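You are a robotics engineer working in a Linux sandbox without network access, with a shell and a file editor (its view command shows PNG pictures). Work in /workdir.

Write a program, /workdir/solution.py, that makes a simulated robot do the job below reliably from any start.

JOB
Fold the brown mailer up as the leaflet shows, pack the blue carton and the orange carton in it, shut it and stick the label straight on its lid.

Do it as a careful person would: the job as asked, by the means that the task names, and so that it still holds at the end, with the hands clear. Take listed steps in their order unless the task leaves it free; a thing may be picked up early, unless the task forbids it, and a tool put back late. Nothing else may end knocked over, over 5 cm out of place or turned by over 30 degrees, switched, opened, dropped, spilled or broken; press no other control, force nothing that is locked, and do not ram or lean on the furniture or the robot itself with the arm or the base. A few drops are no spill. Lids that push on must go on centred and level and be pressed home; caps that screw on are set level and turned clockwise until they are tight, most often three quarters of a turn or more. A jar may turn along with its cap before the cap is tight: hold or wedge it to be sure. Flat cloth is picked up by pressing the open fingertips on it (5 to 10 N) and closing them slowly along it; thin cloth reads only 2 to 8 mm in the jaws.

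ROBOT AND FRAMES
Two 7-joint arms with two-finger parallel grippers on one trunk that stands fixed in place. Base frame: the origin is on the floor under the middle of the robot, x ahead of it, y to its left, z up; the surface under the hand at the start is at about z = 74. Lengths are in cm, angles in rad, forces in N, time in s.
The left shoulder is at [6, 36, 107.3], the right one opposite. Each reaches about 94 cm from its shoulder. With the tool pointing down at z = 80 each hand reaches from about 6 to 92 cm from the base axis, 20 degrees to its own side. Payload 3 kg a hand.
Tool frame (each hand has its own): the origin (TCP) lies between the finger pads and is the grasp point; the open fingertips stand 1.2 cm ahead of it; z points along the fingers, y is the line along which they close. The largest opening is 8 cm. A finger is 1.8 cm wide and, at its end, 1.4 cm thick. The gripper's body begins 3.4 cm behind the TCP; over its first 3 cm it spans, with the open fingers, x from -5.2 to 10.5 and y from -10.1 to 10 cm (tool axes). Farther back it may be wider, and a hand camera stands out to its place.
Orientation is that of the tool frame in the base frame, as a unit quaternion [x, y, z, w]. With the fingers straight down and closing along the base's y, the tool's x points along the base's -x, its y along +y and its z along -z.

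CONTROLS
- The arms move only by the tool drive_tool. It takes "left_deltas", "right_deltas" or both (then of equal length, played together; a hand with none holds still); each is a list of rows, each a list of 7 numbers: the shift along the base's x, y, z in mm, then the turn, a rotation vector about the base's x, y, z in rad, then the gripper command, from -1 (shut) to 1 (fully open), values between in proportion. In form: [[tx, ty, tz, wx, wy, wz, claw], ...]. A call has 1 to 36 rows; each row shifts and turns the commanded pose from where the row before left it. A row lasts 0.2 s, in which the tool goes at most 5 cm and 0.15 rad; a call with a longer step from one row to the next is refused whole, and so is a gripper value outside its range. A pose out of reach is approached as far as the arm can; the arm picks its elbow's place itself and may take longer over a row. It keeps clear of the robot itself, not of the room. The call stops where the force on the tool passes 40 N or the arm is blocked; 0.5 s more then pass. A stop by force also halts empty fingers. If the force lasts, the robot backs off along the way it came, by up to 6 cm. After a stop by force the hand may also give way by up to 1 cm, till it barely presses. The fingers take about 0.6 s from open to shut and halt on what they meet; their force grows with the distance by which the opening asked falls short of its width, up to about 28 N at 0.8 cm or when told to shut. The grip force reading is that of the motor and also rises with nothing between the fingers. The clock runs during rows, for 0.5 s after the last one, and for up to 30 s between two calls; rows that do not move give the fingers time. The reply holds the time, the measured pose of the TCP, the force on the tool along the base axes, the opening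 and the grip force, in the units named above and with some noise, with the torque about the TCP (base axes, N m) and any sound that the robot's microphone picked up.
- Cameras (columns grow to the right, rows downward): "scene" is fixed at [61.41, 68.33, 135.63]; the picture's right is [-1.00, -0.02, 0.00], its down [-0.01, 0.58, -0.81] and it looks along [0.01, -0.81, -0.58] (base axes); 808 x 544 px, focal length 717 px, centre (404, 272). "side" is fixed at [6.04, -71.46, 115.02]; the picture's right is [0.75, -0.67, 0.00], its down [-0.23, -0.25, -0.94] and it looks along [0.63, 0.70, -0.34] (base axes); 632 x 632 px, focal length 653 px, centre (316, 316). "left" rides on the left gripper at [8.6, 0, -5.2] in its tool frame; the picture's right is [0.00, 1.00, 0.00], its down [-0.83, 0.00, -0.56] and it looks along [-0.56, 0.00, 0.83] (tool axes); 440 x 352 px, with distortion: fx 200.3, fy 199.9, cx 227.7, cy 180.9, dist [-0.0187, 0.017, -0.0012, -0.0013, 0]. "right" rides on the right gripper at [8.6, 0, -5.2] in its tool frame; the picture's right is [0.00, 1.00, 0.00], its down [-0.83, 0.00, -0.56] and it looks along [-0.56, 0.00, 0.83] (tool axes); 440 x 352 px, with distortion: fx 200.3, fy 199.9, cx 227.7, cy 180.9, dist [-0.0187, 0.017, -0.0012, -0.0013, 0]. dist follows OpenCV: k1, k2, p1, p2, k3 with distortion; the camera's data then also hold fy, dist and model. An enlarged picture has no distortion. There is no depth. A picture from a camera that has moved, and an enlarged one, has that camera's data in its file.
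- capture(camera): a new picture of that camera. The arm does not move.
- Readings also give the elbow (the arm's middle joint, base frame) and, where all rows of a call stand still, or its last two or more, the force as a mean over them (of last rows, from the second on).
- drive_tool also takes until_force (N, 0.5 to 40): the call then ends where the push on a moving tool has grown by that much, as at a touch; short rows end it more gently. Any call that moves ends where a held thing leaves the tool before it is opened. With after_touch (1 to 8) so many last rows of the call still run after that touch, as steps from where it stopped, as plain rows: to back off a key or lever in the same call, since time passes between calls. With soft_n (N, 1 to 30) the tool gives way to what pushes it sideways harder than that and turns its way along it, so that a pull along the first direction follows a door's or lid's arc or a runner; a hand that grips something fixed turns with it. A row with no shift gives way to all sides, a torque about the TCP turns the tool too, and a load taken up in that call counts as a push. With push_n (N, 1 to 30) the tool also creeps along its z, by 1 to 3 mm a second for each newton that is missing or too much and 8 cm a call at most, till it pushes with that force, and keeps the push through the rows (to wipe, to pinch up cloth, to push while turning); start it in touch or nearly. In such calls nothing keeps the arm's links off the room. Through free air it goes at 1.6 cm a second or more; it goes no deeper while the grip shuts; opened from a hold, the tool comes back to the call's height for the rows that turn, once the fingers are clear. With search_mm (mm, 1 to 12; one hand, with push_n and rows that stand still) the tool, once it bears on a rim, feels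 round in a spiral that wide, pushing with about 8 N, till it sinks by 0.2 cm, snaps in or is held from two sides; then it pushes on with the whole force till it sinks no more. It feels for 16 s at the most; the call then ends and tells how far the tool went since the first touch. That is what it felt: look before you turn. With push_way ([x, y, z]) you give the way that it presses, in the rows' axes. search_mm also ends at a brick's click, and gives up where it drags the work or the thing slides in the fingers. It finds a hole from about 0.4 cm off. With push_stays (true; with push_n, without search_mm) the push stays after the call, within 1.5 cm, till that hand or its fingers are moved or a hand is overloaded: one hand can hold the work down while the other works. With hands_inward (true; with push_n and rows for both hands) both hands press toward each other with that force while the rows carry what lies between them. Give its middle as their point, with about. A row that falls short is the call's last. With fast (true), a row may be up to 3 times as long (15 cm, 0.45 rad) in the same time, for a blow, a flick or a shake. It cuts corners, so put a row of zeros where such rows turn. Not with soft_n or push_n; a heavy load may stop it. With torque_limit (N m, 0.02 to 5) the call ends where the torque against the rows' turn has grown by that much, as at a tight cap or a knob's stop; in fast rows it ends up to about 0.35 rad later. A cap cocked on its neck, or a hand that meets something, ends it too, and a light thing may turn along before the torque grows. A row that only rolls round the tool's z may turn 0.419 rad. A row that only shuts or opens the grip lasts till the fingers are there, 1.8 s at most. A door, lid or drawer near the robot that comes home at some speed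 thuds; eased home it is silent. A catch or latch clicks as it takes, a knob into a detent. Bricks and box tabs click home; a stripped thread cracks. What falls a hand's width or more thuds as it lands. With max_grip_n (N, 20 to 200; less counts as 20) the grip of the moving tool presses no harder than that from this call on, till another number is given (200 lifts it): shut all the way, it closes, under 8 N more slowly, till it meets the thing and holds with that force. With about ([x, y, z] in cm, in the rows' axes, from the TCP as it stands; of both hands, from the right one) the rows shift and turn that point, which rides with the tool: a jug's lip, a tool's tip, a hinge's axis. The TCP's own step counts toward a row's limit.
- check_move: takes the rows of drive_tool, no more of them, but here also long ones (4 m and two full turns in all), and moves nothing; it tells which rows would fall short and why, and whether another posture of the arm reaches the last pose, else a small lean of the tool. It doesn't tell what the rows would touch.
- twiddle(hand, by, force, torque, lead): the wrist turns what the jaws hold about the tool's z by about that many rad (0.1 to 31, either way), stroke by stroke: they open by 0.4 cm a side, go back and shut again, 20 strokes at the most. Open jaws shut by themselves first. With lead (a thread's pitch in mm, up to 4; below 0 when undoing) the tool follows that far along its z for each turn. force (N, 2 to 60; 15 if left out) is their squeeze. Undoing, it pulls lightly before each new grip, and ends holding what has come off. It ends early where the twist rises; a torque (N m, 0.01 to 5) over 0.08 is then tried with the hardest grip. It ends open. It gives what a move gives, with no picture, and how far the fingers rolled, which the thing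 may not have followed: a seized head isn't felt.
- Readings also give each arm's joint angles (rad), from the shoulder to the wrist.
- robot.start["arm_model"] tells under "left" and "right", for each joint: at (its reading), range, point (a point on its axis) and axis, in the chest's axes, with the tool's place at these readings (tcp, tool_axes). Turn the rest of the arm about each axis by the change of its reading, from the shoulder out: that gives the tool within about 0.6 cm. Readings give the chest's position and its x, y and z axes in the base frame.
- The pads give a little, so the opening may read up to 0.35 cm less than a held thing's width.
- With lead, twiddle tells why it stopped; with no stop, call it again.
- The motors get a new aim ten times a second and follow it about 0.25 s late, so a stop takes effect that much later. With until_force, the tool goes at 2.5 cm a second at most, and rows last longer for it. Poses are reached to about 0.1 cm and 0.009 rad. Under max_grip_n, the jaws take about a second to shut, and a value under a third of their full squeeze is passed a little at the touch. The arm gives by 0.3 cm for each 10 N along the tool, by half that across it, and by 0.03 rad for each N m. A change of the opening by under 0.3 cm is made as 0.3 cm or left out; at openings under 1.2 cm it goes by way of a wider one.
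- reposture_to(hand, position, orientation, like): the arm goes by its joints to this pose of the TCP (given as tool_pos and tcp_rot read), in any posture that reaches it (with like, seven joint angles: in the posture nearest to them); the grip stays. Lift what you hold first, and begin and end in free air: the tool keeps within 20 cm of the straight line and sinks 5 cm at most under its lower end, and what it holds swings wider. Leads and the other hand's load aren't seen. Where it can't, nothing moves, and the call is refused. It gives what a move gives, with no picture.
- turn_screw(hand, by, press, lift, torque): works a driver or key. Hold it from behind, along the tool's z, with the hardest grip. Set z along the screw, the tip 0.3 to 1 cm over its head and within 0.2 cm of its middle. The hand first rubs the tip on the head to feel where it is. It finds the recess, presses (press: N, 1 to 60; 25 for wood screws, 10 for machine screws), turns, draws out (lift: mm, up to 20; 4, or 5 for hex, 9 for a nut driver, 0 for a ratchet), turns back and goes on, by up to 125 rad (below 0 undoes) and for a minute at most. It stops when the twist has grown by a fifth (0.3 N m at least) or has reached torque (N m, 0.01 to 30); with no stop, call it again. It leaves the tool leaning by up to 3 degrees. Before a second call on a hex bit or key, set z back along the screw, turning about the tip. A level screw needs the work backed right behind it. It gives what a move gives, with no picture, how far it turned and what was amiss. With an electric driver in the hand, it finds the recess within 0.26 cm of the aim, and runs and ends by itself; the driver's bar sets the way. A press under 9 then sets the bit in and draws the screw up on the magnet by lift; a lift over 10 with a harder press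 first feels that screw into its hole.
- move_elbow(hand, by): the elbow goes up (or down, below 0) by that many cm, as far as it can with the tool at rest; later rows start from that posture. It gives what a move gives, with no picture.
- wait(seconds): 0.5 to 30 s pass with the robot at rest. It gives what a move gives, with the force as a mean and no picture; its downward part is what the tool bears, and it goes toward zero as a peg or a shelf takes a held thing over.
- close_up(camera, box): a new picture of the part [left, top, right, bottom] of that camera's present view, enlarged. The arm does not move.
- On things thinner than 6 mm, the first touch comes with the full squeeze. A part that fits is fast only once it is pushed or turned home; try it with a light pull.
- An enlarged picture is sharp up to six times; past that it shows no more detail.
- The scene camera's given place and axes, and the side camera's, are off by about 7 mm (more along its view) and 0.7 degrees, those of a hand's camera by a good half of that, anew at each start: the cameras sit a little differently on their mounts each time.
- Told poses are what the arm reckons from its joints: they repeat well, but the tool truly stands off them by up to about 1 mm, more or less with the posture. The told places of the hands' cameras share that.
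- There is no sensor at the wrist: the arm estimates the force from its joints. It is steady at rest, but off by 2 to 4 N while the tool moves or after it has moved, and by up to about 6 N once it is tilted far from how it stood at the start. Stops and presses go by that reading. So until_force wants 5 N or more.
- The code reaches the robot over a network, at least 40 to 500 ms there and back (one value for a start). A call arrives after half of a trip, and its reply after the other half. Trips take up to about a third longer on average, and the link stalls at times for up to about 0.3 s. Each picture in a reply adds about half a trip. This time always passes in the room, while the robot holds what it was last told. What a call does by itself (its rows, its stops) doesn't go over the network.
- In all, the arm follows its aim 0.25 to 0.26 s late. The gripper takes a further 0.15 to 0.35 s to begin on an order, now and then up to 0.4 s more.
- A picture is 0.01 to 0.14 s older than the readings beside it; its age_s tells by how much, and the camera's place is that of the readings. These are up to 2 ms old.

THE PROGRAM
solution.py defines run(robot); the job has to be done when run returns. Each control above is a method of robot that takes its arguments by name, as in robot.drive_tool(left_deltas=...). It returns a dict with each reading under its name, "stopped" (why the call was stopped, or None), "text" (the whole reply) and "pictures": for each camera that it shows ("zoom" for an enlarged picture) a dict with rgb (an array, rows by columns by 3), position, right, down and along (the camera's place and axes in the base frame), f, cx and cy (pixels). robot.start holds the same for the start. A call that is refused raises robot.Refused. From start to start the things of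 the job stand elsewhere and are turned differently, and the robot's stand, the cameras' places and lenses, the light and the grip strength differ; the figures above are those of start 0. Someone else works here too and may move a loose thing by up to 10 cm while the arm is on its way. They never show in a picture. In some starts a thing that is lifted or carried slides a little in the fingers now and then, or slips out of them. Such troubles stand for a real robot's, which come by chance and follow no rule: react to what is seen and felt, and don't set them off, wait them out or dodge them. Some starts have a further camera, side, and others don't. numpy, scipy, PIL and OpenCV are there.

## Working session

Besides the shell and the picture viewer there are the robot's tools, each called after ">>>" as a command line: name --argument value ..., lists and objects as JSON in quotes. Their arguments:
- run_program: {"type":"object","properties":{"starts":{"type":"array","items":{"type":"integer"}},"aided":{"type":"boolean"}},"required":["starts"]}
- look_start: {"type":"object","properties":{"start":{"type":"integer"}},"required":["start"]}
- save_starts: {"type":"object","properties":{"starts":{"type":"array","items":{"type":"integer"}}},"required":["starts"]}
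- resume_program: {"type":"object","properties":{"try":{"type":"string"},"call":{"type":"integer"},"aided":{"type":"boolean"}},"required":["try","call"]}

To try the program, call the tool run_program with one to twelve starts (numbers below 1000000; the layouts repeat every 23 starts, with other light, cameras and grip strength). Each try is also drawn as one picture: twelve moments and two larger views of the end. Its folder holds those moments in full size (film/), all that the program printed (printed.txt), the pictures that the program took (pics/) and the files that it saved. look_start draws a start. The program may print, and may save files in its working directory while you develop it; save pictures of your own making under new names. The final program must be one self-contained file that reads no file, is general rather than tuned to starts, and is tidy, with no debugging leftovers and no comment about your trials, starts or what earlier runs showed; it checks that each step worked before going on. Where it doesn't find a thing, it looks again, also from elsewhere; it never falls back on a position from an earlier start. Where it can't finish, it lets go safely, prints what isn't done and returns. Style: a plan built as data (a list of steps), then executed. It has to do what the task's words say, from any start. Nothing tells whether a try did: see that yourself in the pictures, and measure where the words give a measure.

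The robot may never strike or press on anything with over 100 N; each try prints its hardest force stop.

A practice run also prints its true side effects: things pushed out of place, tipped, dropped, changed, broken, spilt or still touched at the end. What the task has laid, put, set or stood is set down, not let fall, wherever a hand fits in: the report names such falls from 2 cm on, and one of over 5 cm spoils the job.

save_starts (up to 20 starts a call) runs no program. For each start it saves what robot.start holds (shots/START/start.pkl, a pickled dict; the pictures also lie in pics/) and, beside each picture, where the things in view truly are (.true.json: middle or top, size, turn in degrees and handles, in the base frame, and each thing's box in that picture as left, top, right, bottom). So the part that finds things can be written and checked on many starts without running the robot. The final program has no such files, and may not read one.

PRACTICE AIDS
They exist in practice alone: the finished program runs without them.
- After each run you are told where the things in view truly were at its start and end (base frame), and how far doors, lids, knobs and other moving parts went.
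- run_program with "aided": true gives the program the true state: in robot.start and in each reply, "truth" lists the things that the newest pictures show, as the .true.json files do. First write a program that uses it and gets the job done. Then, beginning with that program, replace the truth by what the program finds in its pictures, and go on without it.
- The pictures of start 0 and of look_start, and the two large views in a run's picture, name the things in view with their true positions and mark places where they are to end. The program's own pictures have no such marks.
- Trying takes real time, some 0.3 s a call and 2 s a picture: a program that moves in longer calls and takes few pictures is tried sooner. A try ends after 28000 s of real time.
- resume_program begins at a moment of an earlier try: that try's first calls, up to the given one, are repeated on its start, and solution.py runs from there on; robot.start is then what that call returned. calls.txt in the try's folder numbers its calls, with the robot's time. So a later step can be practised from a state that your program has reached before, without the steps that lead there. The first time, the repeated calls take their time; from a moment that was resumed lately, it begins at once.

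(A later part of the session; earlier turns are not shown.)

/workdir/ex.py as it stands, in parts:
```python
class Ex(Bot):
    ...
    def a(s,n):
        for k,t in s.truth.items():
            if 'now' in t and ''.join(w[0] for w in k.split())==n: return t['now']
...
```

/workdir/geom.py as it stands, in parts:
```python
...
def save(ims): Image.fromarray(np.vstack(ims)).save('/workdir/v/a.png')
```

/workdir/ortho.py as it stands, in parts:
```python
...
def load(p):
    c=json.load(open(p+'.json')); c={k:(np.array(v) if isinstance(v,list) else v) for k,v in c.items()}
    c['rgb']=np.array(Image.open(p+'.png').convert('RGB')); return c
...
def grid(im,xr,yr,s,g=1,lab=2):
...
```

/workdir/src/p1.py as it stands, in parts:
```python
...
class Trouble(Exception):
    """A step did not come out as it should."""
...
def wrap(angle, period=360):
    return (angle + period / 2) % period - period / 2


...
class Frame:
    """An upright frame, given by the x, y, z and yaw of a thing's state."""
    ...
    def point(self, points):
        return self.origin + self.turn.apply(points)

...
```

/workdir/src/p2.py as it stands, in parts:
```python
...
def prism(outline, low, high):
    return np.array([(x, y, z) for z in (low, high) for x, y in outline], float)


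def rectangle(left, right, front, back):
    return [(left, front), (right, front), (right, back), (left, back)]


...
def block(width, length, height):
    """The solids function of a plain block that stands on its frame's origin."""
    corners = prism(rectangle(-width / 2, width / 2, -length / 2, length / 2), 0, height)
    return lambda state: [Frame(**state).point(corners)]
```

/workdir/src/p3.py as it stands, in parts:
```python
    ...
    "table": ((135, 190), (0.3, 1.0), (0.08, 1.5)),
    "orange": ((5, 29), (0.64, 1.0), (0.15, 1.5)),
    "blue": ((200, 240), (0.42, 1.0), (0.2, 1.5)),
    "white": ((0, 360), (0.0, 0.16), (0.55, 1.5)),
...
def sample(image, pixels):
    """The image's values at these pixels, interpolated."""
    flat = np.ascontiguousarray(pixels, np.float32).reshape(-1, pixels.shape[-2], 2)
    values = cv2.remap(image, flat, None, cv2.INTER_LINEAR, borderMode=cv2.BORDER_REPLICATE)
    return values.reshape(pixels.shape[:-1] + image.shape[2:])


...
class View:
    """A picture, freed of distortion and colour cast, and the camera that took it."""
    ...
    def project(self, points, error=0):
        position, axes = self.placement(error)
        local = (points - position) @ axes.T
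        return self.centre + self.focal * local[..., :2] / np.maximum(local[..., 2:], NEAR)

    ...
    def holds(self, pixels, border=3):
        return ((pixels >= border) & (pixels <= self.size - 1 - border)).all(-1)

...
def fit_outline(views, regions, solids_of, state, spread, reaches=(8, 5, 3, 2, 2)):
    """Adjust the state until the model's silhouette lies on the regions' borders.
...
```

```bash
cd /workdir; cat > t15.py <<'E'
for f in('p1','p2','p3'): exec(open(f'src/{f}.py').read())
import pickle
from PIL import Image
rows=[]
for n in(3,10,18,19):
    V,T=pickle.load(open(f'runs/070_start{n}/views.pkl','rb')); L=pickle.load(open('v/layouts.pkl','rb'))[n]; ims=[]
    for name,h,half in(('blue carton','right',8),('orange carton','right',8),('label','left',12)):
      for k in '12':
        v=View(h,V[k][h]); c=vec(*L[name]['centre']); p=v.project(c); r=half*200/np.linalg.norm(c-v.position)*1.2
        M=np.array([[130/r,0,130-130/r*p[0]],[0,130/r,130-130/r*p[1]]]); ims.append((cv2.warpAffine(v.rgb,M,(260,260),flags=cv2.INTER_CUBIC).clip(0,1)*255).astype(np.uint8))
    rows.append(np.hstack(ims))
Image.fromarray(np.vstack(rows)).save('v/a.png')
E
python t15.py
```

```text
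(no output)
```

View /workdir/v/a.png

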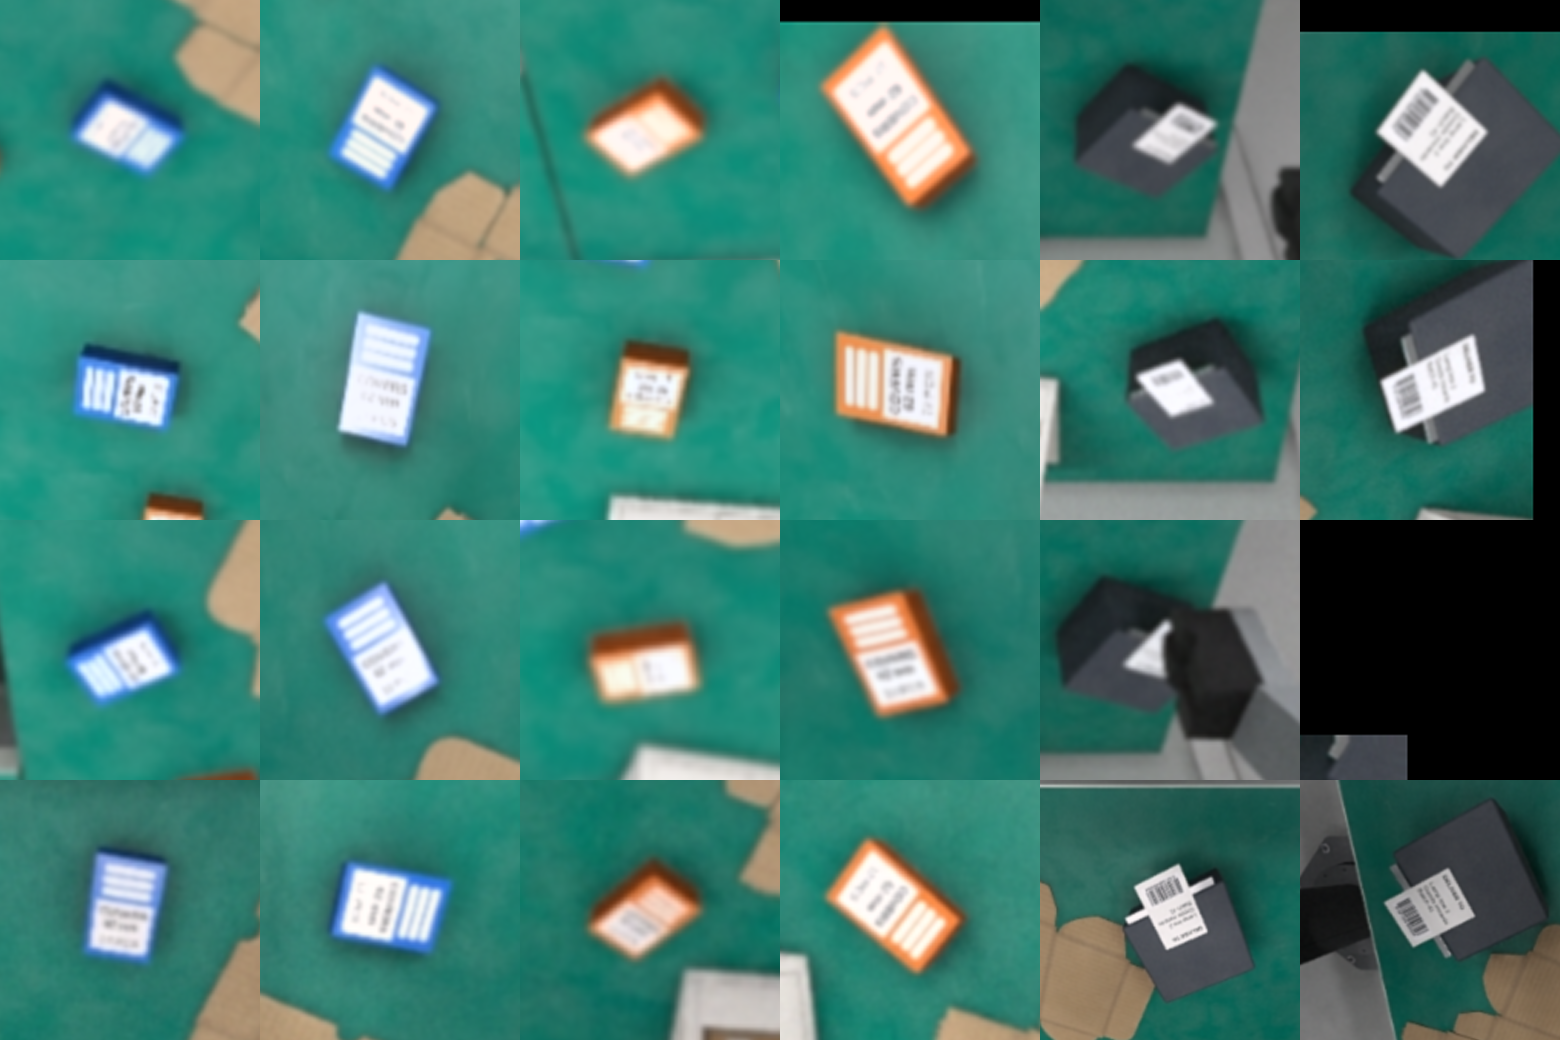

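```bash
cd /workdir; cat > src/p4.py <<'E'

# ---------------------------------------------------------------- finding things

CELL = 0.5
GRID = np.dstack(np.meshgrid(np.arange(25, 115, CELL), np.arange(-70, 60, CELL), indexing="ij"))
STAMP = np.dstack(np.meshgrid(*[np.arange(-48, 48.1, CELL)] * 2, indexing="ij"))


def from_above(views, colour, height):
    """For each cell of a level plane, how many of the views see this colour there."""
    points = np.dstack([GRID, np.full(GRID.shape[:2], height)])
    votes = np.zeros(GRID.shape[:2], np.float32)
    for view in views:
        pixels = view.project(points)
        votes += view.holds(pixels) & (sample(view.mask(colour).astype(np.float32), pixels) > 0.5)
    return votes


def footprint(solids, grid=GRID):
    mask = np.zeros(grid.shape[:2], np.uint8)
    for corners in solids:
        cells = np.round((corners[:, :2] - grid[0, 0])[:, ::-1] / CELL * 16).astype(np.int32)
        cv2.fillConvexPoly(mask, cv2.convexHull(cells), 1, shift=4)
    return mask > 0


def covered(evidence, solids_of, yaw):
    """For each cell, the sum of the evidence under a shape that stands there."""
    stamp = footprint(solids_of(dict(x=0, y=0, z=0, yaw=yaw)), STAMP)
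    margin = min(np.argwhere(stamp).min(), len(stamp) - 1 - np.argwhere(stamp).max())
    stamp = stamp[margin:len(stamp) - margin, margin:len(stamp) - margin].astype(np.float32)
    return cv2.filter2D(evidence.astype(np.float32), -1, stamp, borderType=cv2.BORDER_CONSTANT)


def best_place(layers, yaws, z):
    """The state in which the layers' shapes cover the most of their evidence, and its area."""
    scores = np.array([sum(covered(*layer, yaw) for layer in layers) for yaw in yaws])
    turn, *cell = np.unravel_index(scores.argmax(), scores.shape)
    x, y = GRID[tuple(cell)]
    return dict(x=x, y=y, z=z, yaw=yaws[turn]), scores.max() * CELL ** 2


def value_at(layer, points):
    return sample(layer.astype(np.float32), (points[..., :2] - GRID[0, 0])[..., ::-1] / CELL)


def closed(mask, size):
    return cv2.morphologyEx(mask.astype(np.uint8), cv2.MORPH_CLOSE, np.ones((size, size))) > 0


def find_table(views, z):
    """The cells of the table top, and the x of its front edge."""
    green = ndimage.binary_opening(from_above(views, "table", z) > 0)
    fronts = GRID[green.argmax(0), 0, 0][green.sum(0) * CELL > 10]
    if len(fronts) * CELL < 30:
        raise Trouble("the table is not in sight")
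    edge = np.percentile(fronts, 35) - CELL / 2
    strip = GRID[green & (GRID[..., 0] > edge + 1) & (GRID[..., 0] < edge + 12)]
    right, left = np.percentile(strip[:, 1], [0.5, 99.5])
    return (GRID[..., 0] > edge) & (GRID[..., 1] > right) & (GRID[..., 1] < left), edge


def find_blank(views, z):
    """Roughly where the flat mailer lies."""
    card, table = (from_above(views, colour, z).clip(0, 1) for colour in ("card", "table"))
    state, area = best_place([(card - table, mailer_solids)], range(-180, 180, 5), z)
    if area < 300:
        raise Trouble("the flat mailer is not in sight")
    return state


def fit_carton(views, state, spread):
    regions = [closed(~(view.mask("table") | view.mask("card")), 5) for view in views]
    return fit_outline(views, regions, block(*CARTON), state, spread, (10, 6, 4, 3, 3))


def find_carton(views, colour, z, within):
    """Where this carton lies, searching the given cells."""
    top = z + CARTON[2]
    tinted = closed(from_above(views, colour, top) > 0, 7) & within
    green = from_above(views, "table", top).clip(0, 1)
    apron = block(CARTON[0] + 4, CARTON[1] + 4, 1)
    layers = [(2 * tinted - 1.5 * green, block(*CARTON)), (0.5 * green - 0.5 * tinted, apron)]
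    state, _ = best_place(layers, range(-90, 90, 10), z)
    state, match = fit_carton(views, state, dict(x=1.5, y=1.5, yaw=15))
    if match < 0.4 or (tinted & footprint(block(*CARTON)(state))).sum() * CELL ** 2 < 3:
        raise Trouble(f"the {colour} carton is not in sight")
    return state


def feeder_top(label):
    """The top of the feeder on which a label lies, its front end overhanging."""
    return [Frame(**label).point(prism(rectangle(-6, 6, -1.35, 10.45), 0, 0))]


def find_label(views, z, within):
    """Where the label lies on its feeder, searching the given cells."""
    top = z + FEEDER_HEIGHT
    white, dark, green = (from_above(views, c, top) * within for c in ("white", "dark", "table"))
    layers = [(2 * white - 0.5 * dark - green, block(*LABEL, 0)), (0.5 * (dark - white - green), feeder_top)]
    state, area = best_place(layers, range(-180, 180, 6), top)
    if area < 40:
        raise Trouble("the label is not in sight")
    return state


def fit_label(views, solids_of, state, spread):
    regions = [ndimage.binary_fill_holes(view.mask("white")) for view in views]
    return fit_outline(views, regions, solids_of, state, spread, (14, 8, 5, 3, 3))
E
cat > t16.py <<'E'
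for f in('p1','p2','p3','p4'): exec(open(f'src/{f}.py').read())
import pickle,time,sys
from PIL import Image
np.set_printoptions(precision=2,suppress=True,linewidth=200)
LAY=pickle.load(open('v/layouts.pkl','rb'))
def err(s,t,per=360): return vec(s['x']-t['centre'][0],s['y']-t['centre'][1],wrap(s['yaw']-t['yaw'],per)).round(1)
def tr(f):
    try: return f()
    except Trouble as e: return 'X'
for n in range(23):
    S=pickle.load(open(f'shots/{n}/start.pkl','rb')); T=LAY[n]; t=time.time()
    views=[View(c,p) for c,p in S['pictures'].items() if c!='side']
    if n in(3,10,18,19): V,_=pickle.load(open(f'runs/070_start{n}/views.pkl','rb')); views=[views[0]]+[View(h,V[k][h]) for k in '012' for h in HANDS]
    top,edge=find_table(views,74); ys=GRID[top][:,1]
    print(n,edge,ys.min(),ys.max(),tr(lambda:err(find_blank(views,74),T['brown mailer'])),*[tr(lambda:err(find_carton(views,c,74,top),T[c+' carton'],180)) for c in('blue','orange')],tr(lambda:err(find_label(views,74,top),T['label'])),f'{time.time()-t:.1f}s')
E
python t16.py
```

```text
0 44.75 -53.5 34.5 [ 0.1 -1.1  2. ] [ 0.2 -0.   0.2] X [ 25.3 -42.1 101. ] 1.3s
1 39.25 -40.5 43.5 [ 0.5 -0.5  1. ] X X [ 0.3 -0.3  4. ] 1.2s
2 42.75 -46.0 39.5 [-0.9 -0.1 -1. ] X X [-0.3 -0.1  1. ] 1.2s
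3 43.75 -40.5 44.5 [-0.2 -0.5 -1. ] X X [ 0.3 -0.2 -8. ] 1.5s
4 38.75 -51.0 -3.5 [0.6 0.  2. ] [ 1.3  0.2 -0.4] [-0.5 -0.1 -0.9] [ 21.7 -27.   37. ] 1.2s
5 43.75 -55.5 29.5 [0.  0.2 0. ] X [0.9 1.4 1.3] [ 51.6 -45.6 -99. ] 1.3s
6 49.25 -49.5 34.5 [ 0.7  0.6 -2. ] [ 1.2  0.4 -0.9] X [ 1.2  1.2 -4. ] 1.3s
7 42.75 -51.0 34.0 [-1.1 -0.5  2. ] [-0.9 -0.5  0.2] X [-0.4  0.1 -1. ] 1.4s
8 48.75 -41.0 45.5 [-0.8  0.3 -2. ] X [-0.4  0.6  0. ] [-0.1  0.3 -5. ] 1.3s
9 43.75 -55.5 32.5 [-0.5  1.6  0. ] [-1.3  0.4 -0.5] X [  0.4   0.2 -35. ] 1.3s
10 49.25 -41.0 44.5 [-0.1  0.2  2. ] [ 0.6 -0.4  0.2] X [0.2 0.6 2. ] 1.8s
11 43.75 -54.5 34.5 [ 0.4 -0.5  0. ] [-0.2  0.3 -0.3] [-0.3  0.3  0.2] [ 32.4 -20.9 147. ] 1.3s
12 43.75 -55.0 29.5 [-0.2  0.9 -2. ] [-0.6  0.7  0.2] X [-0.2  0.4  0. ] 1.3s
13 44.25 -58.0 29.5 [-0.5 -1.4 -3. ] X X [  28.5  -45.9 -163. ] 1.3s
14 49.25 -46.0 39.0 [-0.4 -1.1 -2. ] X [-1.  -0.9  0.5] [ 0.  -0.5 10. ] 1.4s
15 38.75 -40.0 45.0 [ 0.1  0.5 -2. ] [ 0.  -0.2 -0.3] [ 0.  -0.1 -0.5] [ 0.1  0.7 -4. ] 1.3s
16 38.25 -45.5 39.0 [-0.8  0.3  1. ] [-0.9 -0.1 -0.7] [-1.  -0.1 -0.1] [-0.9 -0.3 -2. ] 1.3s
17 49.25 -48.0 39.0 [-0.4 -1.6  3. ] X X [ 29.5 -30.5 178. ] 1.3s
18 54.25 -37.5 48.5 [-0.5  0.   2. ] [ 0.6 -0.2 -3. ] [ 0.7 -0.1 -0. ] [  17.7  -51.  -138. ] 1.6s
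19 38.75 -54.0 34.5 [ 0.5 -0.6  3. ] [ 0.  -0.2  0.9] X [ 0.1  0.2 -1. ] 1.6s
20 43.75 -46.0 39.5 [-0.1  0.1  2. ] [-0.6 -0.4 -0. ] X [ 0.  0. -2.] 1.2s
21 48.25 -52.0 33.5 [-0.8 -0.3 -2. ] [-0.8  0.1  0.5] [-0.8 -0.5  3.8] [-0.1 -0.8 -8. ] 1.2s
22 43.25 -40.5 41.0 [-0.1 -0.2  1. ] [-0.7  0.5  0.3] X [-1.3  0.  -3. ] 1.2s
```

```bash
cd /workdir; python - <<'E'
s=open('src/p4.py').read()
a=s.index("def fit_carton"); b=s.index("def feeder_top")
s=s[:a]+'''def fit_carton(views, state, spread):
    regions = [closed(~(view.mask("table") | view.mask("card")), 5) for view in views]
    return fit_outline(views, regions, block(*CARTON), state, spread, (10, 6, 4, 3, 3))


def find_carton(views, colour, z, within):
    """Where this carton lies: an island of its size and colour among the given cells."""
    covered_up = from_above(views, "table", z + CARTON[2]) == 0
    tinted = (from_above(views, colour, z + CARTON[2] / 2) > 0) & within
    island = covered_up & within & (ndimage.distance_transform_edt(~tinted) * CELL < 4)
    apron = block(CARTON[0] + 5, CARTON[1] + 5, 0)
    layers = [(island + 0.4 * covered_up, block(*CARTON)), (-0.4 * covered_up, apron)]
    state, area = best_place(layers, range(-90, 90, 10), z)
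    if area < 12:
        raise Trouble(f"the {colour} carton is not in sight")
    return fit_carton(views, state, dict(x=1.5, y=1.5, yaw=15))[0]


'''+s[b:]
s=s.replace("layers = [(2 * white - 0.5 * dark - green, block(*LABEL, 0)), (0.5 * (dark - white - green), feeder_top)]","layers = [(3 * white - dark - green, block(*LABEL, 0)), (dark - 2 * white - green, feeder_top)]")
open('src/p4.py','w').write(s)
s=open('src/p3.py').read()
s=s.replace('"orange": ((5, 29), (0.64, 1.0), (0.15, 1.5))','"orange": ((5, 28), (0.58, 1.0), (0.15, 1.5))').replace('"blue": ((200, 240), (0.42, 1.0), (0.2, 1.5))','"blue": ((205, 240), (0.35, 1.0), (0.3, 1.5))')
open('src/p3.py','w').write(s)
E
sed -i "s/    top,edge=find_table(views,74); ys=GRID\[top\]\[:,1\]/    top,edge=find_table(views,74); ys=GRID[top][:,1]; top\&=~ndimage.binary_dilation(footprint(mailer_solids(find_blank(views,74))),iterations=3)/" t16.py; python t16.py
```

```text
0 44.75 -53.5 34.5 [ 0.1 -1.1  2. ] [ 0.2 -0.   0.2] [ 0.3 -0.1 -0.2] [ 0.8  0.4 -1. ] 1.6s
1 39.25 -40.5 43.5 [ 0.5 -0.5  1. ] [-0.2 -0.5  0.3] [-0.1 -0.7 -0.9] [ 0.3 -0.3 -2. ] 1.5s
2 42.75 -46.0 39.5 [-0.9 -0.1 -1. ] [-0.7 -0.3 14. ] [-1.2  0.5  0. ] [-0.3 -0.1  1. ] 1.5s
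3 43.75 -40.5 44.5 [-0.2 -0.5 -1. ] [ 0.2 -0.2 -5.1] [-0.8 -0.2  3.6] [ 0.3 -0.2 -8. ] 2.0s
4 38.75 -51.0 -3.5 [0.6 0.  2. ] [ 1.3  0.2 -0.3] [-0.5 -0.1 -0.9] [ 22.2 -22.   79. ] 1.5s
5 43.75 -55.5 29.5 [0.  0.2 0. ] [ -0.2   0.6 -22. ] [ 0.9 -0.2  3. ] [52.1 -9.6 81. ] 1.6s
6 49.25 -49.5 34.5 [ 0.7  0.6 -2. ] [ 0.3  0.2 -1.2] [-0.1 -0.   0.5] [ 1.2  1.2 -4. ] 1.6s
7 42.75 -51.0 34.0 [-1.1 -0.5  2. ] [-0.9 -0.5  0.5] [-0.9 -0.5  0.9] [ 0.1  0.1 -1. ] 1.6s
8 48.75 -41.0 45.5 [-0.8  0.3 -2. ] [-1.1 -0.1  0.1] [-0.3 -0.2  0.4] [-0.1 -0.2 -5. ] 1.5s
9 43.75 -55.5 32.5 [-0.5  1.6  0. ] [-1.3  0.4 -0.5] [-0.1  0.9 -0. ] [  0.4   0.2 -35. ] 1.6s
10 49.25 -41.0 44.5 [-0.1  0.2  2. ] [ 0.6 -0.4 -1.2] [ 0.7 -0.4  1.5] [0.2 0.6 2. ] 2.0s
11 43.75 -54.5 34.5 [ 0.4 -0.5  0. ] [-0.2  0.2 -0.2] [-0.1  0.1  1.5] [ 39.4 -14.9 117. ] 1.5s
12 43.75 -55.0 29.5 [-0.2  0.9 -2. ] [-0.6  0.7  0.2] [ 0.1  0.4 17. ] [-0.2  0.4  0. ] 1.6s
13 44.25 -58.0 29.5 [-0.5 -1.4 -3. ] [-3.1 -2.4 78.7] [-1.6 -1.8 35.8] [ 1.  -0.4 11. ] 1.6s
14 49.25 -46.0 39.0 [-0.4 -1.1 -2. ] [-1.1 -0.9 -0.2] [ 0.  -0.5  0.3] [ 0.5  0.  10. ] 1.7s
15 38.75 -40.0 45.0 [ 0.1  0.5 -2. ] [ 0.  -0.2 -0.4] [ 0.  -0.1 -0.7] [ 0.1  0.7 -4. ] 1.6s
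16 38.25 -45.5 39.0 [-0.8  0.3  1. ] [-0.9 -0.1 -0.7] [-1.  -0.1 -0.1] [-0.4  0.2 -2. ] 1.6s
17 49.25 -48.0 39.0 [-0.4 -1.6  3. ] [  0.2  -2.  -46.8] [  0.5  -2.6 -17.2] [-0.5 -0.5 -8. ] 1.6s
18 54.25 -37.5 48.5 [-0.5  0.   2. ] [ 0.6 -0.2 -2.7] [ 0.7 -0.1 -0.3] [-0.8 -1.   0. ] 2.0s
19 38.75 -54.0 34.5 [ 0.5 -0.6  3. ] [ 0.  -0.2  0.8] [ 0.2 -0.   0.4] [ 0.1  0.2 -1. ] 1.9s
20 43.75 -46.0 39.5 [-0.1  0.1  2. ] [0.1 0.1 0.2] [ 0.1 -0.1  0.3] [0. 0. 4.] 1.6s
21 48.25 -52.0 33.5 [-0.8 -0.3 -2. ] [-0.7 -1.6  0.2] [  0.1  -1.  -17.4] [-0.1 -0.8 -8. ] 1.5s
22 43.25 -40.5 41.0 [-0.1 -0.2  1. ] [-0.7  0.5  0.3] [-0.4  0.1 -8.7] [-0.8  0.  -9. ] 1.5s
```

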